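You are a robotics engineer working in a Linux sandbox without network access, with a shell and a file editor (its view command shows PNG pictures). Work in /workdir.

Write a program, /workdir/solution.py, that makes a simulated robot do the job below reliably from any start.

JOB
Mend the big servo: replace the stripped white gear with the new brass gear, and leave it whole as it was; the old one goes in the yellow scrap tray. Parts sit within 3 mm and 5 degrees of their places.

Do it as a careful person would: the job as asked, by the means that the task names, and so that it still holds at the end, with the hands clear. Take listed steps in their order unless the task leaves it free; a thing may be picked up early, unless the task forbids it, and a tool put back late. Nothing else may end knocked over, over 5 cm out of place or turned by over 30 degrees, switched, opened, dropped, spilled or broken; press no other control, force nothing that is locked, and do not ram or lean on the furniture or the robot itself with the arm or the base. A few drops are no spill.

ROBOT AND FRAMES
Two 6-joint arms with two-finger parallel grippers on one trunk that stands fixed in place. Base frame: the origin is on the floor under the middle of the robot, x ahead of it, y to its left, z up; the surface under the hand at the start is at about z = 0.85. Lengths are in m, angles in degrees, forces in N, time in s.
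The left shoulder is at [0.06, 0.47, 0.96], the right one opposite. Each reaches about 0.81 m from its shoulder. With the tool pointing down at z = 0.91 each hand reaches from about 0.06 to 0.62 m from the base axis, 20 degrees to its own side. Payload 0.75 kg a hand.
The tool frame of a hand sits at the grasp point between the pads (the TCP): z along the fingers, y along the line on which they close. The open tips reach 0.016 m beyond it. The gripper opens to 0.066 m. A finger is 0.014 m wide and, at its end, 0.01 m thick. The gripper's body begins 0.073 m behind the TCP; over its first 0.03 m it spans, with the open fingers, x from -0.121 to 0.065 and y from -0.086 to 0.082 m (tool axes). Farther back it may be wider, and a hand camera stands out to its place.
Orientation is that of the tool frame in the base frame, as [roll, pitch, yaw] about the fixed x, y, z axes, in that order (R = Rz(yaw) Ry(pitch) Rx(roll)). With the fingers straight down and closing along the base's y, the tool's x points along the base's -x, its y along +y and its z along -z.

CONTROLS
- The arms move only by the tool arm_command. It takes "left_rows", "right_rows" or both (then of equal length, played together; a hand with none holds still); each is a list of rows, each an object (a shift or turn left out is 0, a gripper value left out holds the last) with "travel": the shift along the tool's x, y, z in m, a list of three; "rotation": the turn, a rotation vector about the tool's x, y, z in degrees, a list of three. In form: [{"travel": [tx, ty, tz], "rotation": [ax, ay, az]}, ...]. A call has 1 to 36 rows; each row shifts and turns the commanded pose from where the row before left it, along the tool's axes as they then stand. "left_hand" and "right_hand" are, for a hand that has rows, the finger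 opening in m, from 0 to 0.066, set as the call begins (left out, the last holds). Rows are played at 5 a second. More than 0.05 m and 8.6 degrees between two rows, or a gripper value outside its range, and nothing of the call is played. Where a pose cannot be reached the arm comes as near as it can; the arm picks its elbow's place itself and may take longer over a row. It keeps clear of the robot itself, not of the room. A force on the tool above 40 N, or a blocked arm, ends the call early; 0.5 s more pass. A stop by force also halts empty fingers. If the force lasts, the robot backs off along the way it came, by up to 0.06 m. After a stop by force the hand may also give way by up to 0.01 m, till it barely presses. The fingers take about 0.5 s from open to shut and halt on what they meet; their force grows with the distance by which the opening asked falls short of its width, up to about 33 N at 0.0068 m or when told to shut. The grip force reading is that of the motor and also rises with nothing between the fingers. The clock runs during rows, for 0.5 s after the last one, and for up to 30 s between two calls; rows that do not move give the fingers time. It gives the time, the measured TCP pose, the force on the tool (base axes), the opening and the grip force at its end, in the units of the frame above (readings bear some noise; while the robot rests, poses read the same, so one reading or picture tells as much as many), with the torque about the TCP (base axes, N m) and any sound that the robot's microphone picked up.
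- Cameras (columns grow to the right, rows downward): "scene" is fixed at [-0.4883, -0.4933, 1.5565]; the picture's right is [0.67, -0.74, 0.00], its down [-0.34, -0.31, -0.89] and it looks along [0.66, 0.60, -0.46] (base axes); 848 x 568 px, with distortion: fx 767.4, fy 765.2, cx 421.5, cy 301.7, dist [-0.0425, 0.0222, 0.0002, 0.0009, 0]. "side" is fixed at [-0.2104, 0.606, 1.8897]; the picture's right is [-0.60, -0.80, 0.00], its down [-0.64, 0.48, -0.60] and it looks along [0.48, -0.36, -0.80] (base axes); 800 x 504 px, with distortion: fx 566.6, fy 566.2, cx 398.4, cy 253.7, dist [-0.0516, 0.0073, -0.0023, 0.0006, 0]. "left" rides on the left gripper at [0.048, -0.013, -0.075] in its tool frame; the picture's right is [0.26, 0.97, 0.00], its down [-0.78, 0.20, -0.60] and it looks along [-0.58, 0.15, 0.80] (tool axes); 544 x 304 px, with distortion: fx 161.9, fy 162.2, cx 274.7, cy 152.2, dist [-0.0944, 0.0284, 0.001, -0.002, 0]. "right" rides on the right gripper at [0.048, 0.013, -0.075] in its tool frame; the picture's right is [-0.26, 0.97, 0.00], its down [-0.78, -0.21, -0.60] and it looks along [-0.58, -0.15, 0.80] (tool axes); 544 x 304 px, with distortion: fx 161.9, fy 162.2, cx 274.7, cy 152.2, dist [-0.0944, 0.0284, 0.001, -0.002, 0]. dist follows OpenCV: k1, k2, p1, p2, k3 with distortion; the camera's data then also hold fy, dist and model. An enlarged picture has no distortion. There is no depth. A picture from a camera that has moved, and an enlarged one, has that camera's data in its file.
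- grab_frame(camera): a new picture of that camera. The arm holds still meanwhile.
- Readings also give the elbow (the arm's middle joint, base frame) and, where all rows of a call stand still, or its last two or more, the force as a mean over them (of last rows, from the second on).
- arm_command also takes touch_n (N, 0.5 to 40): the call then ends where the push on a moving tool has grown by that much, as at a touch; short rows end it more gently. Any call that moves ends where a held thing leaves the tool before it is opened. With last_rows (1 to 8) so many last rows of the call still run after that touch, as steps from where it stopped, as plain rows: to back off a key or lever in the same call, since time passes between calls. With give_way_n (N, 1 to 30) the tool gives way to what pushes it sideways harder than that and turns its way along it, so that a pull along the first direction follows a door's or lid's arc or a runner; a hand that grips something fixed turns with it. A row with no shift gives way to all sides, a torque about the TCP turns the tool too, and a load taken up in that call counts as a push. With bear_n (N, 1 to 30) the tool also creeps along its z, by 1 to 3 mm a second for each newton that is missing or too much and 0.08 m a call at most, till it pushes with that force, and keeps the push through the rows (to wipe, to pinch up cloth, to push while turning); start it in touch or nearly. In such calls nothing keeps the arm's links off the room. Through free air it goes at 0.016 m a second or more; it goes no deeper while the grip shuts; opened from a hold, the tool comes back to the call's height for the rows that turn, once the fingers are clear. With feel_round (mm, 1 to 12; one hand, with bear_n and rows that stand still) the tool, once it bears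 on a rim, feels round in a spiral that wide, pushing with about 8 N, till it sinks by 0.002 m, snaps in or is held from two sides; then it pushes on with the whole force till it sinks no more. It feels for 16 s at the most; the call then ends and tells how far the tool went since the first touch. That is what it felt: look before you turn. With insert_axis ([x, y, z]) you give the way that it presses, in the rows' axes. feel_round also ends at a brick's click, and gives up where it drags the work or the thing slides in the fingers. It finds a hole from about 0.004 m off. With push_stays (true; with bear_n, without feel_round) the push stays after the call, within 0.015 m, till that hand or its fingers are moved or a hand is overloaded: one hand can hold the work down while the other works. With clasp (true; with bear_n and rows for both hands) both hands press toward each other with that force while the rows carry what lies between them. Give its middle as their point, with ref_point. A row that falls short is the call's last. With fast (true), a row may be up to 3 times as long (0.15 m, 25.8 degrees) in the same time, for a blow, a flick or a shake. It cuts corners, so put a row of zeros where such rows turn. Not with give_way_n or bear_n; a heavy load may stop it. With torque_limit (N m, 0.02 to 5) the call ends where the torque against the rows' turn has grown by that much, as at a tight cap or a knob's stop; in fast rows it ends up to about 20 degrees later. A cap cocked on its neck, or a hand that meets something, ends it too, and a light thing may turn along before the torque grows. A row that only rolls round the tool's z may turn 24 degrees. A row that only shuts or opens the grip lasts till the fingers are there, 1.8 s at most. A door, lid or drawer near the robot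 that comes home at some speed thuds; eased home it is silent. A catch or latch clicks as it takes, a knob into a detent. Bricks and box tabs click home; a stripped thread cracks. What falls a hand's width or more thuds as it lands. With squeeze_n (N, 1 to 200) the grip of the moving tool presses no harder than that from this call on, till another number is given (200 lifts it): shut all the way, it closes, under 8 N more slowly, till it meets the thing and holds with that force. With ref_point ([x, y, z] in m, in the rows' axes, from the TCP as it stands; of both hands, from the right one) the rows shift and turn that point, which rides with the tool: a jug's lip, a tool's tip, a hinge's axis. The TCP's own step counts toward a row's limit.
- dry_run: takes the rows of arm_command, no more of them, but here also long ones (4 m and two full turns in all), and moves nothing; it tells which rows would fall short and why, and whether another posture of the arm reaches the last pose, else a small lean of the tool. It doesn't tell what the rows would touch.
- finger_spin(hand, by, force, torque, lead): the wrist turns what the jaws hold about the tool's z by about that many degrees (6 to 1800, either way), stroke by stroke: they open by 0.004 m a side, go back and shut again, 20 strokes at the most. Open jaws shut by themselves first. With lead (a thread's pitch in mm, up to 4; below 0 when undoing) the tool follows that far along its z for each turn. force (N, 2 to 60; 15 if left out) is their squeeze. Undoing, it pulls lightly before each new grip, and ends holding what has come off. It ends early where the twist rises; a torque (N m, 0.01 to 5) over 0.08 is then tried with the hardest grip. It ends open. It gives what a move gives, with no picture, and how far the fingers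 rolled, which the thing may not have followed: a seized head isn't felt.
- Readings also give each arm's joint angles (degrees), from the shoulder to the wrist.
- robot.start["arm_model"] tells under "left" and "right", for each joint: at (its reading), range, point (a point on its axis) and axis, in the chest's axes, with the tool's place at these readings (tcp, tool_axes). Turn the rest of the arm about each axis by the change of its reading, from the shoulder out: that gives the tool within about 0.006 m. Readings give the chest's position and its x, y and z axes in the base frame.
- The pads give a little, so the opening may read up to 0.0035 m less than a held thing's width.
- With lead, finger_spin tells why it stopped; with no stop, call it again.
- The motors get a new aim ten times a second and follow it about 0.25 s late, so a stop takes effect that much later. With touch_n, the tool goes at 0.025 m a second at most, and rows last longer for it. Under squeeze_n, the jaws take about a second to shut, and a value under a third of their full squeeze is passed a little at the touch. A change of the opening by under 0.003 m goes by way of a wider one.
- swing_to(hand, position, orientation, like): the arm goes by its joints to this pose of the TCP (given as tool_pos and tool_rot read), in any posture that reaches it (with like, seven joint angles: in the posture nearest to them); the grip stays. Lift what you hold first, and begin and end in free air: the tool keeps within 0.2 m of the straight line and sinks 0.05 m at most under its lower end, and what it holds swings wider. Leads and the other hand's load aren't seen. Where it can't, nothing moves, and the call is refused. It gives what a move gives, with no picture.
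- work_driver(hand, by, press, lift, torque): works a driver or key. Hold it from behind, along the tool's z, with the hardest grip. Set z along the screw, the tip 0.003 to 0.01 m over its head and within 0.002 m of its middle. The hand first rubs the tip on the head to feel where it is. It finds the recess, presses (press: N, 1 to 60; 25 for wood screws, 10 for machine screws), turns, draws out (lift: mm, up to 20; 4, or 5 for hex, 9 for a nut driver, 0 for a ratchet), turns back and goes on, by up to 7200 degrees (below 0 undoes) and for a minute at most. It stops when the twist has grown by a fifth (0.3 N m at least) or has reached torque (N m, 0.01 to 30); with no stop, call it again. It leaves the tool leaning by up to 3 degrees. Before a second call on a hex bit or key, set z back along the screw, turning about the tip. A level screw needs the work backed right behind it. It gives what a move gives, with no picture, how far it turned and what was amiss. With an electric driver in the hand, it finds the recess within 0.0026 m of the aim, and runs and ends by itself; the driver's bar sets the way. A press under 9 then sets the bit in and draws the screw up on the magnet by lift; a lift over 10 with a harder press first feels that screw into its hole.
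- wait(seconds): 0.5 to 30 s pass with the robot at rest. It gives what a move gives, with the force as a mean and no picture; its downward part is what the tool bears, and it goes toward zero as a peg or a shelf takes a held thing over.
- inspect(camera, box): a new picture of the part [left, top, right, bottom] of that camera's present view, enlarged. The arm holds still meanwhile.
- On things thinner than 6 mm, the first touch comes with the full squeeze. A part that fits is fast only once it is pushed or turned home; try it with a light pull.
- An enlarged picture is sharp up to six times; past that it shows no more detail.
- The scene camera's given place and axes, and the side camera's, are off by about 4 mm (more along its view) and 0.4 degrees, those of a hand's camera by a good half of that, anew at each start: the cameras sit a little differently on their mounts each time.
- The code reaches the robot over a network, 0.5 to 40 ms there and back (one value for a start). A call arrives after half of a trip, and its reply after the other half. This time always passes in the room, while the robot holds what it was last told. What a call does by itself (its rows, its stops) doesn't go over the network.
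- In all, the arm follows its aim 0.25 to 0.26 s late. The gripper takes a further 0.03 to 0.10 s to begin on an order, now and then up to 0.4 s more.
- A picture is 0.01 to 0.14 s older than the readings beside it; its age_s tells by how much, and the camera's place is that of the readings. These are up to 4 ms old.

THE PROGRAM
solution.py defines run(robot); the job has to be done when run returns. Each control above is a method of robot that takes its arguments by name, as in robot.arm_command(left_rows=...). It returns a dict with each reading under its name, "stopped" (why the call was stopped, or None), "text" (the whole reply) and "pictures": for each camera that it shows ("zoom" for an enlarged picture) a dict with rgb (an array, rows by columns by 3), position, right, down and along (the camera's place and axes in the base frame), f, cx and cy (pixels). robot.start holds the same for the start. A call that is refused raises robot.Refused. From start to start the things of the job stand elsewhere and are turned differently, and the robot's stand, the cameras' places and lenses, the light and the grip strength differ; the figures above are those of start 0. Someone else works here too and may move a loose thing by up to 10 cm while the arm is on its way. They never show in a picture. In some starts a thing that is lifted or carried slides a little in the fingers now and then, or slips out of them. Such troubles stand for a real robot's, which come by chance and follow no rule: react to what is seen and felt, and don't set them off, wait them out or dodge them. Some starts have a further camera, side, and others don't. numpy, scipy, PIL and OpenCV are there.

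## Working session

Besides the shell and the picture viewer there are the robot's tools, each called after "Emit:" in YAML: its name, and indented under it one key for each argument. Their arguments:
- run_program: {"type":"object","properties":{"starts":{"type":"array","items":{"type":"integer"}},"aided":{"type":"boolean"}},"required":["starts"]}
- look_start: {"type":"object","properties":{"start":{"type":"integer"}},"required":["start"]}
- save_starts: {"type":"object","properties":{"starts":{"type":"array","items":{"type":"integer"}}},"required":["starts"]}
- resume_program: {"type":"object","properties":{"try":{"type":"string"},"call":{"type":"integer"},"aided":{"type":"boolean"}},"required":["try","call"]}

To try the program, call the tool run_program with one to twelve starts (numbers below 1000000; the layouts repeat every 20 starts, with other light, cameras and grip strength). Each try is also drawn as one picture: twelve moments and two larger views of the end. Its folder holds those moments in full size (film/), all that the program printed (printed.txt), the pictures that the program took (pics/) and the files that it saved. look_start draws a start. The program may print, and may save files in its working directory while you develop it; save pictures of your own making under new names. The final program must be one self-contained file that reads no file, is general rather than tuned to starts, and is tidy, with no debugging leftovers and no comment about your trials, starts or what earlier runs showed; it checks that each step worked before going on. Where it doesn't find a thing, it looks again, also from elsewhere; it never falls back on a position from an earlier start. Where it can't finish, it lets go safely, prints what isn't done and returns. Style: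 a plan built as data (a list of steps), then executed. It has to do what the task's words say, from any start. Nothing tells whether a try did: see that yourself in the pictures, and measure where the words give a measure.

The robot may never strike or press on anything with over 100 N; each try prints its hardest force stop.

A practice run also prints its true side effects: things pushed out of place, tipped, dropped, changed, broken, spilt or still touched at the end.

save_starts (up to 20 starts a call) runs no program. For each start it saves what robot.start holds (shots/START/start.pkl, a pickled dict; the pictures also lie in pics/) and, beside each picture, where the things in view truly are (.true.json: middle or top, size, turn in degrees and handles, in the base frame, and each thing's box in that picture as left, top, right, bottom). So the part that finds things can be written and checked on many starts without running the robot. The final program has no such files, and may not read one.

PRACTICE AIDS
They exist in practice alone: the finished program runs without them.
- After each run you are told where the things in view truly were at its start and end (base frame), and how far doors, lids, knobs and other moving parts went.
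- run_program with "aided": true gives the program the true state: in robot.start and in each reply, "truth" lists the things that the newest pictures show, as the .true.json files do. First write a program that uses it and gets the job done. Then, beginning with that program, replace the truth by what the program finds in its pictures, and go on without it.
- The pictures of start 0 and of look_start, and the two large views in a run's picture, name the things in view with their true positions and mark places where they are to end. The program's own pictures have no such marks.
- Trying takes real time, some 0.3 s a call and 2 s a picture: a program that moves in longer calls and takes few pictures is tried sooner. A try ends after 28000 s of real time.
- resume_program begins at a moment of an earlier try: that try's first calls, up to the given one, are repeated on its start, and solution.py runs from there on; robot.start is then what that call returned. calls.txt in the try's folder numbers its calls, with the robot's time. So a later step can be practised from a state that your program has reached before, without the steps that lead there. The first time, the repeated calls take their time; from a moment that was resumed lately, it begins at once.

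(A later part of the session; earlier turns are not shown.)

Emit:
run_program:
  starts: [0,2,3,4,5,6,7,9,10,13,14,15]
  aided: true

```text
start 0: the program ran to its end; ended at 449 s after 427 calls; force stops 0; side effects: big servo cover is still touched; picture: runs/023_start0/film.png
truly, at the start (base frame, m): new brass gear middle [0.283, 0.222, 0.858], turned -12.0 degrees; black gear cover middle [0.355, 0.18, 0.912], turned -90.0 degrees; red servo horn middle [0.355, 0.161, 0.934], turned -90.0 degrees; scrap tray top [0.345, -0.05, 0.854], turned -90.0 degrees; big servo leaflet middle [0.376, 0.554, 0.983], turned -93.0 degrees; wire cutters handle middle [0.602, 0.184, 0.856], turned to -0.0 degrees (shut 0.0, open 22.0); wire cutters middle [0.603, 0.152, 0.855], turned -21.0 degrees; aa battery middle [0.42, -0.24, 0.857], turned -77.0 degrees; camera tripod middle [0.755, 0.162, 1.115], turned -39.0 degrees; yellow scrap tray middle [0.345, -0.05, 0.862], turned -90.0 degrees
truly, at the end (base frame, m): new brass gear middle [0.355, 0.181, 0.908], turned -84.0 degrees; black gear cover middle [0.354, 0.183, 0.929], turned -90.0 degrees; red servo horn middle [0.351, 0.07, 0.858], turned -90.0 degrees; stripped white gear middle [0.345, -0.052, 0.862], turned -59.0 degrees; scrap tray top [0.345, -0.05, 0.854], turned -90.0 degrees; yellow scrap tray middle [0.345, -0.05, 0.862], turned -90.0 degrees; wire cutters middle [0.603, 0.152, 0.855], turned -21.0 degrees; wire cutters handle middle [0.602, 0.184, 0.856], turned to -0.0 degrees (shut 0.0, open 22.0); big servo leaflet middle [0.376, 0.554, 0.983], turned -93.0 degrees; camera tripod middle [0.755, 0.162, 1.115], turned -39.0 degrees; aa battery middle [0.42, -0.24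, 0.857], turned -77.0 degrees
truly, parts that move: wire cutters handle turns from 0 (shut) to 22 (open) degrees: -0 at the start, -0 to -0 on the way, -0 at the end
the cover was not where it had been seen; trying again
the servo was not made out; trying again
the servo was not made out; trying again
the servo was not made out; trying again
the servo was not made out; trying again
the servo was not made out; trying again
the servo was not made out; trying again
the servo was not made out; trying again
Stopped: the cover could not be brought to the servo. Not done: put the cover back; put the horn back; take the hand away.

start 2: the program ran to its end; ended at 654 s after 564 calls; force stops 4, the hardest at 42 N; side effects: big servo cover is still touched; picture: runs/023_start2/film.png
truly, at the start (base frame, m): new brass gear middle [0.296, 0.191, 0.86], turned 31.0 degrees; black gear cover middle [0.355, 0.08, 0.912], turned -90.0 degrees; red servo horn middle [0.355, 0.061, 0.934], turned -90.0 degrees; scrap tray top [0.352, -0.035, 0.854], turned 97.0 degrees; yellow scrap tray middle [0.352, -0.035, 0.862], turned 97.0 degrees; big servo leaflet middle [0.379, 0.462, 0.983], turned -89.0 degrees; aa battery middle [0.42, -0.34, 0.857], turned -77.0 degrees; wire cutters handle middle [0.602, 0.084, 0.856], turned to -0.0 degrees (shut 0.0, open 22.0); wire cutters middle [0.603, 0.052, 0.855], turned -21.0 degrees; camera tripod middle [0.755, 0.062, 1.115], turned -39.0 degrees
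truly, at the end (base frame, m): new brass gear middle [0.355, 0.081, 0.908], turned -60.0 degrees; black gear cover middle [0.355, 0.077, 0.933], turned -90.0 degrees; red servo horn middle [0.449, 0.092, 0.858], turned 1.0 degrees; stripped white gear middle [0.358, -0.029, 0.862], turned -34.0 degrees; scrap tray top [0.352, -0.035, 0.854], turned 97.0 degrees; yellow scrap tray middle [0.352, -0.035, 0.862], turned 97.0 degrees; wire cutters middle [0.603, 0.052, 0.855], turned -21.0 degrees; wire cutters handle middle [0.602, 0.084, 0.856], turned to -0.0 degrees (shut 0.0, open 22.0); aa battery middle [0.42, -0.34, 0.857], turned -77.0 degrees; camera tripod middle [0.755, 0.062, 1.115], turned -39.0 degrees
truly, parts that move: wire cutters handle turns from 0 (shut) to 22 (open) degrees: -0 at the start, -0 to -0 on the way, -0 at the end
the tray was not where it had been seen; trying again
the brass gear was not where it had been seen; trying again
the left arm stopped: stopped in row 2 (left hand): the force on the tool passed its limit at 40 N (the readings are from after the stop); the commanded pose is now the measured one; trying again
the left arm stopped: stopped in row 2 (left hand): the force on the tool passed its limit at 42 N (the readings are from after the stop); the commanded pose is now the measured one; trying again
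the left arm stopped: stopped in row 2 (left hand): the force on the tool passed its limit at 40 N (the readings are from after the stop); the commanded pose is now the measured one; trying again
the left arm stopped: stopped in row 2 (left hand): the force on the tool passed its limit at 40 N (the readings are from after the stop); the commanded pose is now the measured one; trying again
the servo was not made out; trying again
the servo was not made out; trying again
the cover did not go down onto its seat; trying again
the servo was not made out; trying again
the servo was not made out; trying again
the servo was not made out; trying again
the servo was not made out; trying again
the servo was not made out; trying again
Stopped: the cover could not be brought to the servo. Not done: put the cover back; put the horn back; take the hand away.

start 3: the program ran to its end; ended at 135 s after 76 calls; force stops 0; side effects: big servo horn is still touched; picture: runs/023_start3/film.png
truly, at the start (base frame, m): new brass gear middle [0.372, -0.057, 0.858], turned -18.0 degrees; black gear cover middle [0.405, 0.08, 0.912], turned -90.0 degrees; red servo horn middle [0.405, 0.061, 0.934], turned -90.0 degrees; scrap tray top [0.395, -0.15, 0.854], turned -90.0 degrees; yellow scrap tray middle [0.395, -0.15, 0.862], turned -90.0 degrees; aa battery middle [0.47, -0.34, 0.857], turned -77.0 degrees; big servo leaflet middle [0.422, 0.445, 0.983], turned -88.0 degrees
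truly, at the end (base frame, m): new brass gear middle [0.372, -0.057, 0.858], turned -18.0 degrees; black gear cover middle [0.405, 0.08, 0.912], turned -90.0 degrees; red servo horn middle [0.498, 0.116, 0.897], turned 9.0 degrees; scrap tray top [0.395, -0.15, 0.854], turned -90.0 degrees; wire cutters middle [0.653, 0.052, 0.855], turned -21.0 degrees; wire cutters handle middle [0.652, 0.084, 0.856], turned to -0.0 degrees (shut 0.0, open 22.0); yellow scrap tray middle [0.395, -0.15, 0.862], turned -90.0 degrees; big servo leaflet middle [0.422, 0.445, 0.983], turned -88.0 degrees; camera tripod middle [0.805, 0.062, 1.115], turned -39.0 degrees; servo connector middle [0.841, 0.111, 0.852], turned 9.0 degrees; aa battery middle [0.47, -0.34, 0.857], turned -77.0 degrees; circuit board middle [0.66, 0.53, 0.856], turned -103.0 degrees
truly, parts that move: wire cutters handle turns from 0 (shut) to 22 (open) degrees: -0 at the start, -0 to -0 on the way, -0 at the end
the horn was not made out in the fingers; trying again
the horn was not made out in the fingers; trying again
the horn was not made out in the fingers; trying again
the horn was not made out in the fingers; trying again
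the horn was not made out in the fingers; trying again
the horn was not made out in the fingers; trying again
the horn was not made out in the fingers; trying again
the horn was not made out in the fingers; trying again
Stopped: the horn could not be brought to the bench. Not done: take the horn off; take the cover off; put the white gear in the scrap tray; fit the brass gear; put the cover back; put the horn back; take the hand away.

start 4: the program ran to its end; ended at 111 s after 96 calls; force stops 0; side effects: gear stripped is still touched; gear stripped does not stay where it was left; picture: runs/023_start4/film.png
truly, at the start (base frame, m): new brass gear middle [0.451, 0.117, 0.858], turned 8.0 degrees; black gear cover middle [0.355, 0.23, 0.912], turned -90.0 degrees; red servo horn middle [0.355, 0.211, 0.934], turned -90.0 degrees; scrap tray top [0.345, 0.0, 0.854], turned -90.0 degrees; big servo leaflet middle [0.371, 0.622, 0.983], turned -90.0 degrees; wire cutters handle middle [0.602, 0.234, 0.856], turned to -0.0 degrees (shut 0.0, open 22.0); wire cutters middle [0.603, 0.202, 0.855], turned -21.0 degrees; camera tripod middle [0.755, 0.212, 1.115], turned -39.0 degrees; aa battery middle [0.42, -0.19, 0.857], turned -77.0 degrees; circuit board middle [0.61, 0.68, 0.856], turned -103.0 degrees
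truly, at the end (base frame, m): new brass gear middle [0.451, 0.117, 0.858], turned 8.0 degrees; black gear cover middle [0.449, 0.25, 0.862], turned -90.0 degrees; red servo horn middle [0.35, 0.12, 0.858], turned -90.0 degrees; stripped white gear middle [0.35, -0.004, 0.91], turned -58.0 degrees; scrap tray top [0.345, 0.0, 0.854], turned -90.0 degrees; yellow scrap tray middle [0.345, 0.0, 0.862], turned -90.0 degrees; aa battery middle [0.42, -0.19, 0.857], turned -77.0 degrees; wire cutters middle [0.603, 0.202, 0.855], turned -21.0 degrees; wire cutters handle middle [0.602, 0.234, 0.856], turned to -0.0 degrees (shut 0.0, open 22.0); plywood sheet middle [0.713, -0.143, 0.851], turned -74.0 degrees
truly, parts that move: wire cutters handle turns from 0 (shut) to 22 (open) degrees: -0 at the start, -0 to -0 on the way, -0 at the end
there is no room for the hand; trying again
there is no room for the hand; trying again
there is no room for the hand; trying again
there is no room for the hand; trying again
there is no room for the hand; trying again
there is no room for the hand; trying again
there is no room for the hand; trying again
there is no room for the hand; trying again
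Stopped: the white gear could not be brought to the tray. Not done: put the white gear in the scrap tray; fit the brass gear; put the cover back; put the horn back; take the hand away.

start 5: the program ran to its end; ended at 495 s after 527 calls; force stops 2, the hardest at 40 N; side effects: big servo cover is still touched; picture: runs/023_start5/film.png
truly, at the start (base frame, m): new brass gear middle [0.391, 0.289, 0.858], turned 157.0 degrees; black gear cover middle [0.455, 0.23, 0.912], turned -90.0 degrees; red servo horn middle [0.455, 0.211, 0.934], turned -90.0 degrees; scrap tray top [0.445, 0.0, 0.854], turned -90.0 degrees; big servo leaflet middle [0.489, 0.611, 0.983], turned -93.0 degrees
truly, at the end (base frame, m): new brass gear middle [0.455, 0.231, 0.908], turned 72.0 degrees; black gear cover middle [0.456, 0.22, 0.936], turned -90.0 degrees; red servo horn middle [0.449, 0.12, 0.858], turned -90.0 degrees; stripped white gear middle [0.454, 0.011, 0.862], turned -74.0 degrees; scrap tray top [0.445, 0.0, 0.854], turned -90.0 degrees; yellow scrap tray middle [0.445, 0.0, 0.862], turned -90.0 degrees; wire cutters middle [0.703, 0.202, 0.855], turned -21.0 degrees; wire cutters handle middle [0.702, 0.234, 0.856], turned to -0.0 degrees (shut 0.0, open 22.0); camera tripod middle [0.855, 0.212, 1.115], turned -39.0 degrees; big servo leaflet middle [0.489, 0.611, 0.983], turned -93.0 degrees; aa battery middle [0.52, -0.19, 0.857], turned -77.0 degrees; servo connector middle [0.891, 0.261, 0.852], turned 9.0 degrees
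truly, parts that move: wire cutters handle turns from 0 (shut) to 22 (open) degrees: -0 at the start, -0 to -0 on the way, -0 at the end
the white gear was not made out in the fingers; trying again
the tray was not where it had been seen; trying again
the left arm stopped: stopped in row 2 (left hand): the force on the tool passed its limit at 40 N (the readings are from after the stop); the commanded pose is now the measured one; trying again
the servo was not made out; trying again
the servo was not made out; trying again
the left arm stopped: stopped in row 2 (left hand): the force on the tool passed its limit at 40 N (the readings are from after the stop); the commanded pose is now the measured one; trying again
the cover did not go down onto its seat; trying again
the cover did not go down onto its seat; trying again
the cover did not go down onto its seat; trying again
the cover was not made out in the fingers; trying again
Stopped: the cover could not be brought to the servo. Not done: put the cover back; put the horn back; take the hand away.

start 6: the program ran to its end; ended at 9 s after 8 calls; force stops 0; side effects: none; picture: runs/023_start6/film.png
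truly, at the start (base frame, m): new brass gear middle [0.431, 0.279, 0.858], turned 177.0 degrees; black gear cover middle [0.355, 0.18, 0.912], turned -90.0 degrees; red servo horn middle [0.355, 0.161, 0.934], turned -90.0 degrees; scrap tray top [0.345, -0.05, 0.854], turned -90.0 degrees; big servo leaflet middle [0.399, 0.57, 0.983], turned -90.0 degrees; camera tripod middle [0.755, 0.162, 1.115], turned -39.0 degrees; aa battery middle [0.42, -0.24, 0.857], turned -77.0 degrees; wire cutters handle middle [0.602, 0.184, 0.856], turned to -0.0 degrees (shut 0.0, open 22.0); wire cutters middle [0.603, 0.152, 0.855], turned -21.0 degrees
truly, at the end (base frame, m): new brass gear middle [0.431, 0.279, 0.858], turned 177.0 degrees; black gear cover middle [0.355, 0.18, 0.912], turned -90.0 degrees; red servo horn middle [0.355, 0.161, 0.934], turned -90.0 degrees; scrap tray top [0.345, -0.05, 0.854], turned -90.0 degrees; big servo leaflet middle [0.399, 0.57, 0.983], turned -90.0 degrees; aa battery middle [0.42, -0.24, 0.857], turned -77.0 degrees; wire cutters handle middle [0.602, 0.184, 0.856], turned to -0.0 degrees (shut 0.0, open 22.0); wire cutters middle [0.603, 0.152, 0.855], turned -21.0 degrees; yellow scrap tray middle [0.345, -0.05, 0.862], turned -90.0 degrees
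truly, parts that move: wire cutters handle turns from 0 (shut) to 22 (open) degrees: -0 at the start, -0 to -0 on the way, -0 at the end
Stopped: the fingertips were not made out. Not done: look over the bench; take the horn off; take the cover off; put the white gear in the scrap tray; fit the brass gear; put the cover back; put the horn back; take the hand away.

start 7: the program ran to its end; ended at 310 s after 285 calls; force stops 0; side effects: none; picture: runs/023_start7/film.png
truly, at the start (base frame, m): new brass gear middle [0.488, 0.145, 0.858], turned -89.0 degrees; black gear cover middle [0.405, 0.08, 0.912], turned -90.0 degrees; red servo horn middle [0.405, 0.061, 0.934], turned -90.0 degrees; scrap tray top [0.395, -0.15, 0.854], turned -90.0 degrees; yellow scrap tray middle [0.395, -0.15, 0.862], turned -90.0 degrees; big servo leaflet middle [0.433, 0.454, 0.983], turned -91.0 degrees; aa battery middle [0.47, -0.34, 0.857], turned -77.0 degrees; wire cutters middle [0.653, 0.052, 0.855], turned -21.0 degrees; wire cutters handle middle [0.652, 0.084, 0.856], turned to -0.0 degrees (shut 0.0, open 22.0)
truly, at the end (base frame, m): new brass gear middle [0.405, 0.081, 0.908], turned 132.0 degrees; black gear cover middle [0.405, 0.08, 0.912], turned -90.0 degrees; red servo horn middle [0.405, 0.061, 0.934], turned -90.0 degrees; stripped white gear middle [0.39, -0.152, 0.863], turned -79.0 degrees; scrap tray top [0.395, -0.15, 0.854], turned -90.0 degrees; yellow scrap tray middle [0.395, -0.15, 0.862], turned -90.0 degrees; aa battery middle [0.47, -0.34, 0.857], turned -77.0 degrees; wire cutters middle [0.653, 0.052, 0.855], turned -21.0 degrees; wire cutters handle middle [0.652, 0.084, 0.856], turned to -0.0 degrees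 (shut 0.0, open 22.0)
truly, parts that move: wire cutters handle turns from 0 (shut) to 22 (open) degrees: -0 at the start, -0 to -0 on the way, -0 at the end
The servo is mended.

start 9: the program ran to its end; ended at 362 s after 331 calls; force stops 0; side effects: none; picture: runs/023_start9/film.png
truly, at the start (base frame, m): new brass gear middle [0.419, -0.038, 0.858], turned 143.0 degrees; black gear cover middle [0.455, 0.08, 0.912], turned -90.0 degrees; red servo horn middle [0.455, 0.061, 0.934], turned -90.0 degrees; scrap tray top [0.445, -0.15, 0.854], turned -90.0 degrees; yellow scrap tray middle [0.445, -0.15, 0.862], turned -90.0 degrees; big servo leaflet middle [0.474, 0.449, 0.983], turned -94.0 degrees; aa battery middle [0.52, -0.34, 0.857], turned -77.0 degrees
truly, at the end (base frame, m): new brass gear middle [0.455, 0.081, 0.908], turned 96.0 degrees; black gear cover middle [0.455, 0.08, 0.912], turned -90.0 degrees; red servo horn middle [0.455, 0.061, 0.934], turned -90.0 degrees; stripped white gear middle [0.456, -0.16, 0.863], turned -59.0 degrees; scrap tray top [0.445, -0.15, 0.854], turned -90.0 degrees; yellow scrap tray middle [0.445, -0.15, 0.862], turned -90.0 degrees; wire cutters middle [0.703, 0.052, 0.855], turned -21.0 degrees; wire cutters handle middle [0.702, 0.084, 0.856], turned to -0.0 degrees (shut 0.0, open 22.0); aa battery middle [0.52, -0.34, 0.857], turned -77.0 degrees; big servo leaflet middle [0.474, 0.449, 0.983], turned -94.0 degrees; camera tripod middle [0.855, 0.062, 1.115], turned -39.0 degrees
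truly, parts that move: wire cutters handle turns from 0 (shut) to 22 (open) degrees: -0 at the start, -0 to -0 on the way, -0 at the end
the cover was not where it had been seen; trying again
The servo is mended.

start 10: the program ran to its end; ended at 302 s after 303 calls; force stops 0; side effects: none; picture: runs/023_start10/film.png
truly, at the start (base frame, m): new brass gear middle [0.428, -0.024, 0.858], turned 38.0 degrees; black gear cover middle [0.355, 0.13, 0.912], turned -90.0 degrees; red servo horn middle [0.355, 0.111, 0.934], turned -90.0 degrees; scrap tray top [0.345, -0.1, 0.854], turned -90.0 degrees; yellow scrap tray middle [0.345, -0.1, 0.862], turned -90.0 degrees; aa battery middle [0.42, -0.29, 0.857], turned -77.0 degrees; big servo leaflet middle [0.39, 0.502, 0.983], turned -92.0 degrees; wire cutters middle [0.603, 0.102, 0.855], turned -21.0 degrees; wire cutters handle middle [0.602, 0.134, 0.856], turned to -0.0 degrees (shut 0.0, open 22.0); camera tripod middle [0.755, 0.112, 1.115], turned -39.0 degrees
truly, at the end (base frame, m): new brass gear middle [0.355, 0.131, 0.908], turned -13.0 degrees; black gear cover middle [0.355, 0.13, 0.912], turned -90.0 degrees; red servo horn middle [0.355, 0.111, 0.934], turned -90.0 degrees; stripped white gear middle [0.353, -0.11, 0.863], turned -72.0 degrees; scrap tray top [0.345, -0.1, 0.854], turned -90.0 degrees; yellow scrap tray middle [0.345, -0.1, 0.862], turned -90.0 degrees; aa battery middle [0.42, -0.29, 0.857], turned -77.0 degrees; wire cutters middle [0.603, 0.102, 0.855], turned -21.0 degrees; wire cutters handle middle [0.602, 0.134, 0.856], turned to -0.0 degrees (shut 0.0, open 22.0)
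truly, parts that move: wire cutters handle turns from 0 (shut) to 22 (open) degrees: -0 at the start, -0 to -0 on the way, -0 at the end
the cover does not sit right; trying again
The servo is mended.

start 13: the program ran to its end; ended at 384 s after 292 calls; force stops 0; side effects: big servo horn is still touched; picture: runs/023_start13/film.png
truly, at the start (base frame, m): new brass gear middle [0.431, -0.05, 0.858], turned 19.0 degrees; black gear cover middle [0.455, 0.08, 0.912], turned -90.0 degrees; red servo horn middle [0.455, 0.061, 0.934], turned -90.0 degrees; scrap tray top [0.445, -0.15, 0.854], turned -90.0 degrees; yellow scrap tray middle [0.445, -0.15, 0.862], turned -90.0 degrees
truly, at the end (base frame, m): new brass gear middle [0.455, 0.081, 0.908], turned -33.0 degrees; black gear cover middle [0.458, 0.081, 0.914], turned -99.0 degrees; red servo horn middle [0.458, 0.061, 0.957], turned -89.0 degrees; stripped white gear middle [0.462, -0.159, 0.863], turned -68.0 degrees; scrap tray top [0.447, -0.147, 0.854], turned -90.0 degrees; yellow scrap tray middle [0.447, -0.147, 0.862], turned -90.0 degrees; wire cutters middle [0.703, 0.052, 0.855], turned -21.0 degrees; wire cutters handle middle [0.702, 0.084, 0.856], turned to -0.0 degrees (shut 0.0, open 22.0); camera tripod middle [0.855, 0.062, 1.115], turned -39.0 degrees; aa battery middle [0.52, -0.34, 0.857], turned -77.0 degrees; big servo leaflet middle [0.47, 0.472, 0.983], turned -90.0 degrees
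truly, parts that move: wire cutters handle turns from 0 (shut) to 22 (open) degrees: -0 at the start, -0 to -0 on the way, -0 at the end
the brass gear was not where it had been seen; trying again
the left arm stopped: stopped in row 7 (left hand): the arm was blocked (hand on something outside); the commanded pose is now the measured one; trying again
the servo was not made out; trying again
the servo was not made out; trying again
the servo was not made out; trying again
the servo was not made out; trying again
the servo was not made out; trying again
the servo was not made out; trying again
the servo was not made out; trying again
Stopped: the horn could not be brought to the servo. Not done: put the horn back; take the hand away.

start 14: the program ran to its end; ended at 18 s after 10 calls; force stops 0; side effects: none; picture: runs/023_start14/film.png
truly, at the start (base frame, m): new brass gear middle [0.317, 0.264, 0.858], turned -158.0 degrees; black gear cover middle [0.405, 0.13, 0.912], turned -90.0 degrees; red servo horn middle [0.405, 0.111, 0.934], turned -90.0 degrees; scrap tray top [0.395, -0.1, 0.854], turned -90.0 degrees; yellow scrap tray middle [0.395, -0.1, 0.862], turned -90.0 degrees; aa battery middle [0.47, -0.29, 0.857], turned -77.0 degrees; big servo leaflet middle [0.449, 0.52, 0.983], turned -90.0 degrees
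truly, at the end (base frame, m): new brass gear middle [0.317, 0.264, 0.858], turned -158.0 degrees; black gear cover middle [0.405, 0.13, 0.912], turned -90.0 degrees; red servo horn middle [0.405, 0.111, 0.934], turned -90.0 degrees; scrap tray top [0.395, -0.1, 0.854], turned -90.0 degrees; big servo leaflet middle [0.449, 0.52, 0.983], turned -90.0 degrees; aa battery middle [0.47, -0.29, 0.857], turned -77.0 degrees; wire cutters handle middle [0.652, 0.134, 0.856], turned to -0.0 degrees (shut 0.0, open 22.0); wire cutters middle [0.653, 0.102, 0.855], turned -21.0 degrees; yellow scrap tray middle [0.395, -0.1, 0.862], turned -90.0 degrees
truly, parts that move: wire cutters handle turns from 0 (shut) to 22 (open) degrees: -0 at the start, -0 to -0 on the way, -0 at the end
Stopped: the fingertips were not made out. Not done: look over the bench; take the horn off; take the cover off; put the white gear in the scrap tray; fit the brass gear; put the cover back; put the horn back; take the hand away.

start 15: the program ran to its end; ended at 291 s after 292 calls; force stops 0; side effects: none; picture: runs/023_start15/film.png
truly, at the start (base frame, m): new brass gear middle [0.354, 0.085, 0.858], turned 18.0 degrees; black gear cover middle [0.405, 0.08, 0.912], turned -90.0 degrees; red servo horn middle [0.405, 0.061, 0.934], turned -90.0 degrees; scrap tray top [0.395, -0.15, 0.854], turned -90.0 degrees; yellow scrap tray middle [0.395, -0.15, 0.862], turned -90.0 degrees; aa battery middle [0.47, -0.34, 0.857], turned -77.0 degrees; big servo leaflet middle [0.423, 0.442, 0.983], turned -94.0 degrees
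truly, at the end (base frame, m): new brass gear middle [0.405, 0.081, 0.908], turned 108.0 degrees; black gear cover middle [0.405, 0.08, 0.912], turned -90.0 degrees; red servo horn middle [0.405, 0.061, 0.934], turned -90.0 degrees; stripped white gear middle [0.393, -0.156, 0.863], turned -97.0 degrees; scrap tray top [0.395, -0.15, 0.854], turned -90.0 degrees; yellow scrap tray middle [0.395, -0.15, 0.862], turned -90.0 degrees; aa battery middle [0.47, -0.34, 0.857], turned -77.0 degrees; wire cutters middle [0.653, 0.052, 0.855], turned -21.0 degrees; wire cutters handle middle [0.652, 0.084, 0.856], turned to -0.0 degrees (shut 0.0, open 22.0); big servo leaflet middle [0.423, 0.442, 0.983], turned -94.0 degrees; camera tripod middle [0.805, 0.062, 1.115], turned -39.0 degrees
truly, parts that move: wire cutters handle turns from 0 (shut) to 22 (open) degrees: -0 at the start, -0 to -0 on the way, -0 at the end
The servo is mended.
```

```bash
cd /workdir; cat > tr.sh <<'E'
#!/bin/sh
# usage: tr.sh RUNDIR [before] [after] [nth]
n=$(grep -n TROUBLE runs/$1/log.txt | awk -F: '{if($1>p+1)print $1; p=$1}' | sed -n "${4:-1}p"); b=${2:-10}; a=${3:-0}
s=$((n-b)); [ $s -lt 1 ] && s=1
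echo "== $1"; sed -n "${s},$((n+a))p" runs/$1/log.txt | sed 's/^ *//; s/  */ /g; s/\[ /[/g' | cut -c1-150
E
chmod +x tr.sh; ./tr.sh 023_start0 8 12; ./tr.sh 023_start0 12 0 2; ./tr.sh 023_start3 14; ./tr.sh 023_start4 10; ./tr.sh 023_start6 12;  ./tr.sh 023_start14 10
```

```text
== 023_start0
#124 cover 0.22 n34 e0.69 d [5.8 -0.9 -7.4] [-0.6 1.0 2.3] at [93.7 -160.3 -57.4] [-0.1 1.2 -47.6]
#125 cover 0.24 n42 e0.67 d [9.8 -4.9 4.0] [-1.2 0.4 -5.4] at [101.2 -158.4 -46.0] [-1.2 0.3 4.7]
#126 cover 0.17 n29 e0.46 d [-0.2 -3.5 -5.9] [-1.2 -0.3 -0.8] at [87.4 -156.3 -55.9] [-1.2 0.5 -70.7]
#127 cover 0.18 n34 e0.60 d [14.6 -3.9 3.3] [0.1 0.1 3.1] at [105.3 -151.3 -46.7] [0.1 0.1 33.2]
#128 cover 0.32 n62 e0.56 d [-5.2 10.9 2.2] [-0.2 3.9 -3.1] at [101.5 -150.0 -47.8] [2.9 3.3 -93.0]
#129 cover 0.16 n33 e0.69 d [12.4 -12.9 2.5] [-1.5 -1.7 0.2] at [108.5 -154.0 -47.5] [-0.7 -2.2 50.3]
#130 cover 0.35 n73 e0.34 d [-10.0 17.9 6.0] [-0.6 0.4 -8.1] at [111.0 -152.0 -44.0] [-0.1 0.9 -118.0]
#131 cover 0.98 n152 e0.13 d [0.0 0.0 -0.1] [-0.1 0.1 -0.0] at [87.0 -157.9 -52.7] [-1.2 1.0 -28.2]
TROUBLE the cover was not where it had been seen
> recover cover t=202
> take cover t=202
> choose_grip cover t=202
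easiest 134 #5/14
= [0.0 -12.0 12.0] [116.4 116.4 -20.5]
> travel [81.6 -168.3 4.6] h62 l-21 0.0534 t=202
easiest 882 #0/12
#132 cover 0.74 n170 e0.27 d [0.7 -6.7 3.5] [0.5 -0.3 0.3] at [84.5 -164.1 -49.1] [-0.8 0.6 -27.9]
#133 cover 0.99 n237 e0.23 d [0.1 0.6 -0.3] [0.0 -0.7 0.2] at [84.9 -163.7 -49.3] [-0.9 -0.1 -27.7]
#134 cover 0.97 n241 e0.23 d [-0.1 0.3 -0.0] [-0.1 -0.0 0.0] at [85.0 -163.3 -49.3] [-1.0 -0.1 -27.7]
#135 cover 0.96 n197 e0.24 d [-0.3 0.4 0.1] [-0.0 0.0 -0.1] at [84.9 -162.9 -49.2] [-1.0 -0.1 -27.7]
@held cover w37.3 grip [0.1 0.2 0.4] [15.5 0.3 179.2] off [84.9 -162.9 -49.2] [-1.0 -0.1 -27.7] F [23.1, -23.1, -0.1]
== 023_start0
@held cover w37.3 grip [-0.2 0.0 0.3] [15.5 -0.3 179.2] off [-1.0 3.7 51.4] [-0.7 -0.3 -0.2] F [13.1, -10.2, 0.9]
#139 servo 0.81 n89 e0.33 d [0.6 1.4 0.9] [-0.5 0.0 0.3] 
#140 cover 0.91 n190 e0.32 d [0.0 -0.0 0.0] [0.1 0.0 0.0] at [-1.0 -1.0 20.9] [0.7 0.0 -0.5]
@held cover w37.3 grip [-0.2 0.0 0.3] [15.8 -0.4 179.2] off [-1.0 -1.0 20.9] [0.7 0.0 -0.5] F [2.6, -1.1, 5.8]
#141 servo 0.81 n76 e0.43 d [0.1 -0.0 0.2] [0.1 0.1 -0.0] 
#142 cover 0.89 n186 e0.32 d [-0.0 -0.0 0.0] [0.0 0.1 -0.0] at [-0.3 -0.0 14.6] [0.0 -0.1 -0.0]
@held cover w37.3 grip [-0.2 0.0 0.3] [15.8 -0.6 179.2] off [-0.3 -0.0 14.6] [0.0 -0.1 -0.0] F [2.4, -1.3, 5.9]
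#143 servo 0.83 n78 e0.46 d [-0.4 0.2 -0.1] [-0.1 0.2 -0.5] 
#144 cover 0.89 n187 e0.33 d [0.0 -0.0 0.0] [0.0 -0.0 -0.0] at [0.2 0.1 12.9] [0.1 -0.4 0.7]
@held cover w37.3 grip [-0.3 0.0 0.3] [15.8 -0.5 179.2] off [0.2 0.1 12.9] [0.1 -0.4 0.7] F [2.2, -1.7, 6.4]
#145 servo 0.66 n59 e0.38 d [-0.1 -0.3 0.0] [0.1 -0.0 -0.1] 
#146 servo 0.66 n59 e0.38 d [-0.1 -0.3 0.0] [0.1 -0.0 -0.1] 
TROUBLE the servo was not made out
== 023_start3
#26 horn 0.94 n263 e0.34 d [0.0 -0.0 0.1] [-0.0 -0.1 -0.0] at [0.2 -19.5 47.1] [0.1 -0.4 0.1]
@held horn w30.5 grip [0.2 -0.2 0.7] [-0.4 -0.0 0.2] off [0.2 -0.5 20.6] [0.1 -0.4 0.1] F [7.9, -9.9, -3.4]
> set_down horn t=44
> choose_spot horn t=44
easiest 17 #1022/1023
= [95.0 50.0 -50.0] [0.0 0.0 90.1]
> travel [95.3 50.2 -8.6] h-0 l10 t=44
easiest 4129 #4/12
TRUE circuit board [255.0 450.0 -44.0] yaw -103.0 tilt 0
#27 servo 0.33 n20 e0.52 d [1.3 0.2 0.3] [0.2 0.1 0.2] 
#28 servo 0.34 n20 e0.52 d [1.7 1.6 -0.8] [-1.1 -0.1 -0.2] 
#29 horn 0.38 n118 e0.63 d [-1.1 -1.1 2.2] [-12.8 4.1 0.5] at [80.1 88.5 7.6] [17.1 -5.8 77.3]
#30 horn 0.39 n110 e0.44 d [-0.9 -1.8 3.3] [-17.0 2.7 -0.6] at [81.1 88.2 8.3] [14.4 -9.4 75.4]
@held horn w30.5 grip [0.2 -0.2 0.7] [-0.4 -0.0 0.2] off [78.7 109.5 -20.1] [30.6 -0.5 77.0] F [-15.6, 13.6, -1.3]
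TROUBLE the horn was not made out in the fingers
== 023_start4
> travel [-6.8 -235.7 9.9] h121 l-20 t=103
easiest 17 #3/12
TRUE plywood sheet [358.0 -373.0 -49.0] yaw -74.0 tilt 0
#68 white 0.77 n201 e0.39 d [-0.0 0.0 -0.0] [-0.3 0.0 -0.1] at [-4.5 -233.7 1.4] [-0.4 -0.1 37.1]
#69 white 0.37 n91 e0.53 d [1.4 -0.3 -0.6] [0.7 -3.4 0.0] at [-3.2 -233.0 0.8] [1.9 -3.1 41.3]
#70 white 0.42 n121 e0.52 d [-1.2 2.7 1.5] [3.8 2.0 1.5] at [-6.9 -232.1 2.9] [3.0 3.0 34.8]
@held white gear w24.9 grip [-0.1 -0.2 -0.4] [1.9 0.8 5.7] off [-4.5 -234.8 1.1] [-0.4 -0.1 37.1] F [2.3, -2.7, 5.8]
#71 tray 0.80 n170 e0.22 d [-3.9 6.3 -27.8] [0.4 0.5 -0.8] at [-10.1 -229.2 -83.4] [0.7 0.1 -0.4]
> choose_drop white gear t=110
easiest 2798 #30/405
TROUBLE there is no room for the hand
== 023_start6
> spot_servo side 0.85 t=3
TRUE new brass gear [76.0 99.0 -42.0] yaw 177.0 tilt 0
#1 servo 0.93 n325 e0.49 d [-2.9 3.8 0.7] [0.3 0.2 0.3] 
= [350.7 184.8 900.7] [0.0 0.0 0.3]
> survey t=3
> look_over [0.4 0.3 0.9] t=3
easiest 2 #40/88
> travel [-86.2 122.1 141.7] h180 l-10 0.066 t=3
easiest 10 #0/12
TRUE yellow scrap tray [-10.0 -230.0 -38.0] yaw -90.0 tilt 0
#2 servo 0.93 n168 e0.41 d [16.5 -7.0 -6.8] [1.9 -2.0 -2.8] 
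#3 finger 0.46 n71 e0.37 d [-5.7 -0.5 -0.5] [0.0 -0.0 -0.0] at [-98.6 127.3 150.7] [-4.1 171.6 -2.6]
TROUBLE the fingertips were not made out
== 023_start14
= [413.3 133.6 894.7] [0.0 0.0 -0.1]
> survey t=7
> look_over [0.4 0.2 0.9] t=7
easiest 2 #40/88
> travel [-85.2 121.5 141.4] h-180 l-10 0.066 t=7
easiest 9 #0/12
TRUE wire cutters handle [247.0 4.0 -44.0] yaw None tilt None
TRUE wire cutters [248.0 -28.0 -45.0] yaw -21.0 tilt 0
#4 servo 0.89 n204 e0.44 d [-6.1 -8.0 11.9] [-0.7 -0.3 1.6] 
#5 finger 0.38 n57 e0.44 d [-0.8 -4.3 3.5] [0.0 0.0 -0.0] at [-73.3 125.9 125.6] [2.7 170.6 1.2]
TROUBLE the fingertips were not made out
```

```bash
cd /workdir && for s in 0 2 5 9 13; do echo == $s; grep -E "TRUE (new brass|black gear|red servo|stripped|yellow)|> (shift|take|put_on|set_down|scrap|find) |TROUBLE|HEARD" runs/023_start$s/log.txt | sed 's/^ *//; s/  */ /g; s/\[ /[/g; s/TRUE //; s/ gear//' | cut -c1-70 | head -52 | tail -n +5 | tr '\n' '|'; echo; done
```

```text
== 0
> shift horn bench t=23|> take horn t=23|HEARD heard: pop|> set_down horn t=39|red servo horn [-4.0 -110.0 -42.0] yaw -90.0 tilt 0|> shift cover bench t=54|> take cover t=54|HEARD heard: pop|stripped white [0.0 1.0 8.0] yaw -90.0 tilt 0|> set_down cover t=70|black cover [73.0 -89.0 -38.0] yaw -120.0 tilt 0|> shift white tray t=82|> take white t=82|> scrap white t=113|stripped white [-10.0 -232.0 -38.0] yaw -59.0 tilt 0|> shift brass servo t=130|> take brass t=130|> put_on brass t=145|new brass [0.0 1.0 8.0] yaw -84.0 tilt 0|> shift cover servo t=191|> take cover t=191|black cover [86.0 -165.0 -38.0] yaw -117.0 tilt 0|> find cover t=202|TROUBLE the cover was not where it had been seen|> take cover t=202|> put_on cover t=221|TROUBLE the servo was not made out|> put_on cover t=241|TROUBLE the servo was not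 made out|> put_on cover t=281|TROUBLE the servo was not made out|> put_on cover t=317|TROUBLE the servo was not made out|> put_on cover t=342|TROUBLE the servo was not made out|> put_on cover t=366|TROUBLE the servo was not made out|> put_on cover t=411|TROUBLE the servo was not made out|TROUBLE the cover could not be brought to the servo|
== 2
> shift horn bench t=32|> take horn t=32|HEARD heard: pop|> set_down horn t=49|red servo horn [94.0 12.0 -42.0] yaw 1.0 tilt 0|> shift cover bench t=72|> take cover t=72|HEARD heard: pop|stripped white [0.0 1.0 8.0] yaw -90.0 tilt 0|> set_down cover t=98|black cover [-72.0 -1.0 -38.0] yaw -89.0 tilt 0|> shift white tray t=108|> take white t=108|> scrap white t=131|> find tray t=136|TROUBLE the tray was not where it had been seen|> scrap white t=136|stripped white [3.0 -109.0 -38.0] yaw -34.0 tilt 0|> shift brass servo t=154|> take brass t=154|> find brass t=167|TROUBLE the brass was not where it had been seen|> take brass t=167|TROUBLE the left arm stopped: stopped in row 2 (left hand): the force |> take brass t=183|TROUBLE the left arm stopped: stopped in row 2 (left hand): the force |> take brass t=193|TROUBLE the left arm stopped: stopped in row 2 (left hand): the force |> take brass t=205|new brass [-60.0 111.0 -41.0] yaw 25.0 tilt 45|TROUBLE the left arm stopped: stopped in row 2 (left hand): the force |> take brass t=218|> put_on brass t=240|new brass [0.0 1.0 8.0] yaw -60.0 tilt 0|> shift cover servo t=278|> take cover t=278|> put_on cover t=295|TROUBLE the servo was not made out|> put_on cover t=357|TROUBLE the servo was not made out|> put_on cover t=378|TROUBLE the cover did not go down onto its seat|> put_on cover t=425|TROUBLE the servo was not made out|> put_on cover t=464|TROUBLE the servo was not made out|> put_on cover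 t=492|TROUBLE the servo was not made out|
== 5
> shift horn bench t=24|> take horn t=24|HEARD heard: pop|> set_down horn t=41|red servo horn [-6.0 -110.0 -42.0] yaw -90.0 tilt 0|> shift cover bench t=52|> take cover t=52|HEARD heard: pop|stripped white [0.0 1.0 8.0] yaw -90.0 tilt 0|> set_down cover t=71|black cover [97.0 8.0 -38.0] yaw -60.0 tilt 0|> shift white tray t=87|> take white t=87|TROUBLE the white was not made out in the fingers|TROUBLE the white was not made out in the fingers|> scrap white t=113|> find tray t=120|TROUBLE the tray was not where it had been seen|> scrap white t=120|stripped white [-1.0 -219.0 -38.0] yaw -74.0 tilt 0|> shift brass servo t=141|> take brass t=141|> put_on brass t=157|new brass [0.0 1.0 8.0] yaw 72.0 tilt 0|> shift cover servo t=214|> take cover t=214|> put_on cover t=238|TROUBLE the left arm stopped: stopped in row 2 (left hand): the force |> put_on cover t=281|TROUBLE the servo was not made out|> put_on cover t=283|TROUBLE the servo was not made out|> put_on cover t=291|TROUBLE the left arm stopped: stopped in row 2 (left hand): the force |> put_on cover t=347|TROUBLE the cover did not go down onto its seat|> put_on cover t=391|TROUBLE the cover did not go down onto its seat|> put_on cover t=437|TROUBLE the cover did not go down onto its seat|> put_on cover t=475|TROUBLE the cover was not made out in the fingers|TROUBLE the cover could not be brought to the servo|
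== 9
> shift horn bench t=22|> take horn t=22|HEARD heard: pop|> set_down horn t=46|red servo horn [-74.0 0.0 -42.0] yaw 0.0 tilt 0|> shift cover bench t=69|> take cover t=69|HEARD heard: pop|stripped white [0.0 1.0 8.0] yaw -90.0 tilt 0|> set_down cover t=101|black cover [-84.0 -72.0 -38.0] yaw -90.0 tilt 0|> shift white tray t=115|> take white t=115|> scrap white t=139|stripped white [1.0 -240.0 -37.0] yaw -59.0 tilt 43|> shift brass servo t=158|> take brass t=158|> put_on brass t=173|new brass [0.0 1.0 8.0] yaw 96.0 tilt 0|> shift cover servo t=236|> take cover t=236|black cover [-79.0 -101.0 -38.0] yaw -90.0 tilt 0|> find cover t=246|TROUBLE the cover was not where it had been seen|> take cover t=246|> put_on cover t=256|HEARD heard: snap|black cover [0.0 0.0 12.0] yaw -90.0 tilt 0|> shift horn servo t=297|> take horn t=297|> put_on horn t=317|HEARD heard: snap|red servo horn [0.0 -19.0 34.0] yaw -90.0 tilt 0|
== 13
> shift horn bench t=33|> take horn t=33|HEARD heard: pop|> set_down horn t=58|red servo horn [-73.0 0.0 -42.0] yaw 8.0 tilt 0|> shift cover bench t=81|> take cover t=81|HEARD heard: pop|stripped white [0.0 1.0 8.0] yaw -90.0 tilt 0|> set_down cover t=113|black cover [-84.0 -70.0 -38.0] yaw -89.0 tilt 0|> shift white tray t=128|> take white t=128|> scrap white t=152|stripped white [7.0 -239.0 -37.0] yaw -68.0 tilt 43|yellow scrap tray [-8.0 -227.0 -38.0] yaw -90.0 tilt 0|> shift brass servo t=168|> take brass t=168|new brass [51.0 -143.0 -42.0] yaw 20.0 tilt 0|> find brass t=178|TROUBLE the brass was not where it had been seen|> take brass t=178|> put_on brass t=192|new brass [0.0 1.0 8.0] yaw -24.0 tilt 0|> shift cover servo t=254|> take cover t=254|> put_on cover t=277|HEARD heard: snap|black cover [0.0 0.0 12.0] yaw -90.0 tilt 0|> shift horn servo t=308|>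 take horn t=308|> put_on horn t=331|HEARD heard: pop|TROUBLE the left arm stopped: stopped in row 7 (left hand): the arm wa|> put_on horn t=353|black cover [3.0 1.0 14.0] yaw -99.0 tilt 1|TROUBLE the servo was not made out|> put_on horn t=355|TROUBLE the servo was not made out|> put_on horn t=360|TROUBLE the servo was not made out|> put_on horn t=364|TROUBLE the servo was not made out|> put_on horn t=369|TROUBLE the servo was not made out|> put_on horn t=374|TROUBLE the servo was not made out|> put_on horn t=379|
```

```bash
cd /workdir && cat > sec.sh <<'E'
#!/bin/sh
# usage: sec.sh RUNDIR PATTERN NLINES [nth] [exclude-regex]
n=$(grep -n "$2" runs/$1/log.txt | sed -n "${4:-1}p" | cut -d: -f1)
echo "== $1"; tail -n +$n runs/$1/log.txt | grep -Ev "${5:-^$}" | head -$3 | sed 's/^ *//; s/  */ /g; s/\[ /[/g; s/@held//' | cut -c1-140
E
chmod +x sec.sh; ./sec.sh 023_start5 "> take cover" 62 2 "#[0-9]+ cover|TRUE [wac]"; ./sec.sh 023_start2 "> put_on cover" 26 1 "#[0-9]+ cover|TRUE [wac]"
```

```text
== 023_start5
> take cover t=214
> choose_grip cover t=214
easiest 9 #7/14
= [0.0 -12.0 12.0] [122.0 -122.0 10.7]
> travel [103.7 -2.5 9.7] h-60 l9 0.0534 t=214
easiest 71 #10/12
 cover w37.2 grip [-0.7 0.6 1.7] [-0.5 1.4 -0.7] off [102.9 16.0 -50.8] [0.4 -0.2 29.6] F [18.7, -8.1, 1.9]
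> lift cover False t=237
 cover w37.2 grip [2.3 -0.1 0.0] [-0.1 0.3 -0.1] off [99.2 18.4 -30.7] [-0.1 1.2 29.8] F [-2.0, 0.5, -8.6]
> put_on cover t=238
> travel [0.1 -14.3 60.4] h-90 l10 t=238
easiest 86 #8/12
#157 servo 1.00 n67 e0.32 d [2.8 6.0 -2.8] [-0.4 1.0 -0.6] 
 cover w37.2 grip [2.4 -0.0 0.2] [-0.5 -0.2 -0.3] off [-3.4 -6.2 57.5] [-0.5 -2.2 0.6] F [-13.6, 5.7, -3.8]
#159 servo 0.99 n109 e0.30 d [-0.0 -0.2 -0.5] [0.1 -0.1 0.0] 
 cover w37.2 grip [2.8 -0.1 0.2] [-0.2 -0.6 -0.2] off [0.9 0.8 22.5] [-0.7 -0.0 -0.1] F [2.9, -1.0, 6.7]
#161 servo 1.00 n79 e0.35 d [-0.3 0.4 0.4] [-0.2 -0.1 0.2] 
 cover w37.2 grip [3.7 -0.2 -0.0] [0.3 -1.3 0.1] off [-0.1 -0.0 14.5] [-0.3 0.7 -0.2] F [-2.0, 0.2, 3.8]
#163 servo 0.71 n80 e0.33 d [0.1 -0.1 -0.0] [0.1 0.1 0.0] 
 cover w37.2 grip [3.7 -0.2 0.0] [0.4 -1.3 0.1] off [0.1 0.8 12.2] [-0.2 0.1 0.2] F [17.1, -7.5, 3.6]
#165 servo 0.95 n108 e0.47 d [0.0 -0.2 -0.1] [0.8 -0.0 -0.3] 
 cover w37.2 grip [3.7 -0.2 0.1] [0.3 -1.4 0.1] off [-0.3 1.9 10.9] [-0.7 -0.0 0.3] F [-3.1, 2.6, 2.6]
#167 servo 0.95 n109 e0.43 d [0.0 -0.1 0.2] [-0.3 0.0 -0.0] 
 cover w37.2 grip [3.7 -0.2 0.1] [0.2 -1.4 0.1] off [-0.2 1.8 10.1] [0.0 -0.0 0.1] F [-17.5, 11.3, -1.9]
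#169 servo 0.91 n105 e0.37 d [0.1 -0.1 0.1] [-0.0 0.1 0.0] 
 cover w37.2 grip [3.7 -0.2 0.1] [0.2 -1.5 0.1] off [-0.0 1.8 9.7] [0.3 -0.0 -0.1] F [-9.5, 8.8, 4.5]
#171 servo 0.88 n100 e0.38 d [-0.0 0.0 -0.2] [0.0 0.1 -0.1] 
 cover w37.2 grip [3.7 -0.2 0.1] [0.2 -1.5 0.1] off [-0.0 1.8 9.4] [0.3 -0.2 -0.2] F [-3.3, 6.0, 7.8]
#173 servo 0.85 n98 e0.39 d [-0.0 0.1 -0.2] [-0.1 0.0 0.2] 
 cover w37.2 grip [3.7 -0.2 0.1] [0.2 -1.5 0.1] off [0.1 1.7 9.1] [0.4 -0.2 -0.3] F [-3.5, 6.9, 9.5]
#175 servo 0.81 n93 e0.44 d [-0.2 -0.3 -0.2] [0.1 0.1 0.1] 
 cover w37.2 grip [3.7 -0.2 0.2] [0.2 -1.6 0.1] off [0.1 1.7 8.5] [0.1 -0.3 -0.4] F [-8.1, 8.4, 9.4]
#177 servo 0.76 n87 e0.45 d [0.3 -0.3 0.2] [0.4 -0.2 -0.1] 
 cover w37.2 grip [3.7 -0.2 0.1] [0.3 -1.5 0.1] off [0.1 1.9 7.0] [-0.2 0.1 -0.3] F [-10.3, 12.1, 11.6]
#179 servo 0.66 n76 e0.47 d [-0.1 -0.8 1.2] [1.0 0.0 0.1] 
 cover w37.2 grip [3.7 -0.2 0.1] [0.3 -1.5 0.1] off [0.0 3.1 2.2] [-0.9 0.4 0.0] F [-15.5, 14.9, 8.6]
#181 servo 0.66 n76 e0.39 d [-0.3 -0.2 0.6] [0.6 -0.1 0.0] 
 cover w37.2 grip [4.2 -0.2 0.2] [0.4 -3.1 0.2] off [0.0 3.7 -1.1] [-2.3 0.4 0.2] F [-21.6, 19.9, 8.9]
STOPPED stopped in row 2 (left hand): the force on the tool passed its limit at 40 N (the readings are from after the stop); the commanded p
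TROUBLE the left arm stopped: stopped in row 2 (left hand): the force on the tool passed its limit at 40 N (the readings are from after the 
> recover cover t=271
> put_on cover t=281
> travel [0.2 -16.1 60.5] h-90 l7 t=281
easiest 4 #0/12
#183 servo 0.62 n66 e0.38 d [-0.8 -2.6 0.9] [1.0 0.6 0.0] 
#184 servo 0.61 n65 e0.36 d [-0.8 -2.7 1.0] [1.0 0.6 0.0] 
TROUBLE the servo was not made out
> recover cover t=283
> put_on cover t=283
> travel [0.2 -16.1 60.5] h-90 l7 t=283
easiest 3 #0/12
#185 servo 0.89 n91 e0.38 d [-0.6 -0.1 -0.7] [-1.7 0.4 -0.3] 
 cover w37.2 grip [4.9 -0.6 0.1] [3.0 -4.1 0.3] off [-0.2 -1.2 48.3] [0.6 1.8 0.1] F [5.2, -2.5, -8.4]
#187 servo 0.59 n62 e0.39 d [0.3 0.5 0.0] [0.1 0.1 -0.2] 
#188 servo 0.61 n63 e0.41 d [0.3 0.4 0.1] [0.2 0.0 -0.3] 
TROUBLE the servo was not made out
> recover cover t=291
> put_on cover t=291
> travel [0.6 -16.8 60.7] h-90 l6 t=291
easiest 4 #0/12
#189 servo 0.91 n93 e0.32 d [0.1 0.1 -0.3] [-0.2 -0.0 -0.1] 
 cover w37.2 grip [2.3 -0.0 0.4] [-0.4 -3.7 -0.3] off [0.7 -2.9 43.8] [0.7 -3.1 -0.1] F [0.3, -0.9, -8.8]
== 023_start2
> put_on cover t=295
> travel [0.1 -12.3 59.6] h-90 l-0 t=295
easiest 9 #6/12
#204 servo 0.79 n83 e0.32 d [-1.9 3.2 3.1] [1.6 0.2 1.0] 
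 cover w37.5 grip [0.3 -0.1 0.4] [-0.1 -10.1 -0.0] off [0.1 -1.0 47.6] [-1.8 -0.2 -0.9] F [-15.9, 20.3, -8.5]
#206 servo 0.76 n83 e0.33 d [-0.2 0.5 1.1] [0.9 0.1 -0.2] 
 cover w37.5 grip [-0.8 0.2 0.6] [-2.0 -10.1 -0.2] off [1.1 -2.0 21.5] [-1.1 -2.2 0.2] F [3.9, -5.4, 6.8]
#208 servo 0.75 n82 e0.30 d [0.3 0.3 0.4] [0.3 0.2 0.1] 
 cover w37.5 grip [-1.3 0.4 0.8] [-3.0 -10.1 -0.3] off [-0.3 -0.9 14.4] [-0.4 -1.2 -0.0] F [8.2, -12.9, -1.2]
#210 servo 0.72 n77 e0.29 d [-0.3 0.1 -0.4] [-0.0 0.3 0.0] 
 cover w37.5 grip [-1.2 0.4 0.8] [-3.2 -10.1 -0.3] off [0.1 -0.7 14.4] [0.0 -0.5 0.0] F [-0.7, 1.9, -0.8]
#212 servo 0.74 n78 e0.36 d [-0.3 0.3 -1.5] [-0.2 0.3 -0.1] 
 cover w37.5 grip [-1.2 0.4 0.8] [-3.4 -10.1 -0.4] off [0.9 -0.9 14.2] [0.1 -0.8 0.1] F [0.6, -1.3, 4.7]
#214 servo 0.72 n77 e0.26 d [-0.0 0.2 -0.7] [-0.4 0.2 0.1] 
 cover w37.5 grip [-1.6 0.5 0.9] [-3.7 -10.1 -0.4] off [1.0 -0.9 14.1] [0.3 -0.9 0.0] F [1.6, -2.5, 6.3]
#216 servo 0.74 n78 e0.24 d [-0.1 0.2 -0.7] [-0.6 0.2 0.0] 
 cover w37.5 grip [-2.1 0.8 1.4] [-4.0 -10.5 -0.2] off [-0.0 -0.7 13.1] [0.2 -0.3 0.1] F [3.4, -5.2, 4.6]
#218 servo 0.73 n76 e0.32 d [-0.2 0.2 -0.6] [-0.1 0.1 -0.1] 
 cover w37.5 grip [-1.8 0.8 1.4] [-4.3 -10.6 -0.2] off [0.0 -0.3 11.8] [0.1 -0.4 0.1] F [3.0, -5.6, 7.1]
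#220 servo 0.74 n79 e0.29 d [-0.4 0.3 -0.9] [-0.1 0.1 0.0] 
 cover w37.5 grip [-1.2 0.7 1.3] [-3.9 -10.5 -0.2] off [0.2 -0.2 10.2] [0.1 0.2 0.0] F [3.4, -5.8, 6.6]
#222 servo 0.66 n58 e0.30 d [0.2 0.1 -0.1] [-0.0 0.0 -0.0] 
#223 servo 0.71 n62 e0.45 d [-1.2 0.4 -0.3] [-1.0 0.4 2.2] 
 cover w37.5 grip [0.3 -0.2 0.3] [-0.1 -9.9 -0.1] off [0.4 0.9 6.3] [1.7 3.5 -2.7] F [14.2, -20.0, 5.1]
#225 servo 0.86 n95 e0.43 d [1.6 -1.1 2.0] [0.6 -0.3 -1.3] 
 cover w37.5 grip [0.4 -0.2 0.3] [-0.2 -9.5 -0.2] off [0.1 1.2 3.8] [-0.4 -0.4 0.5] F [15.5, -19.6, 8.0]
```

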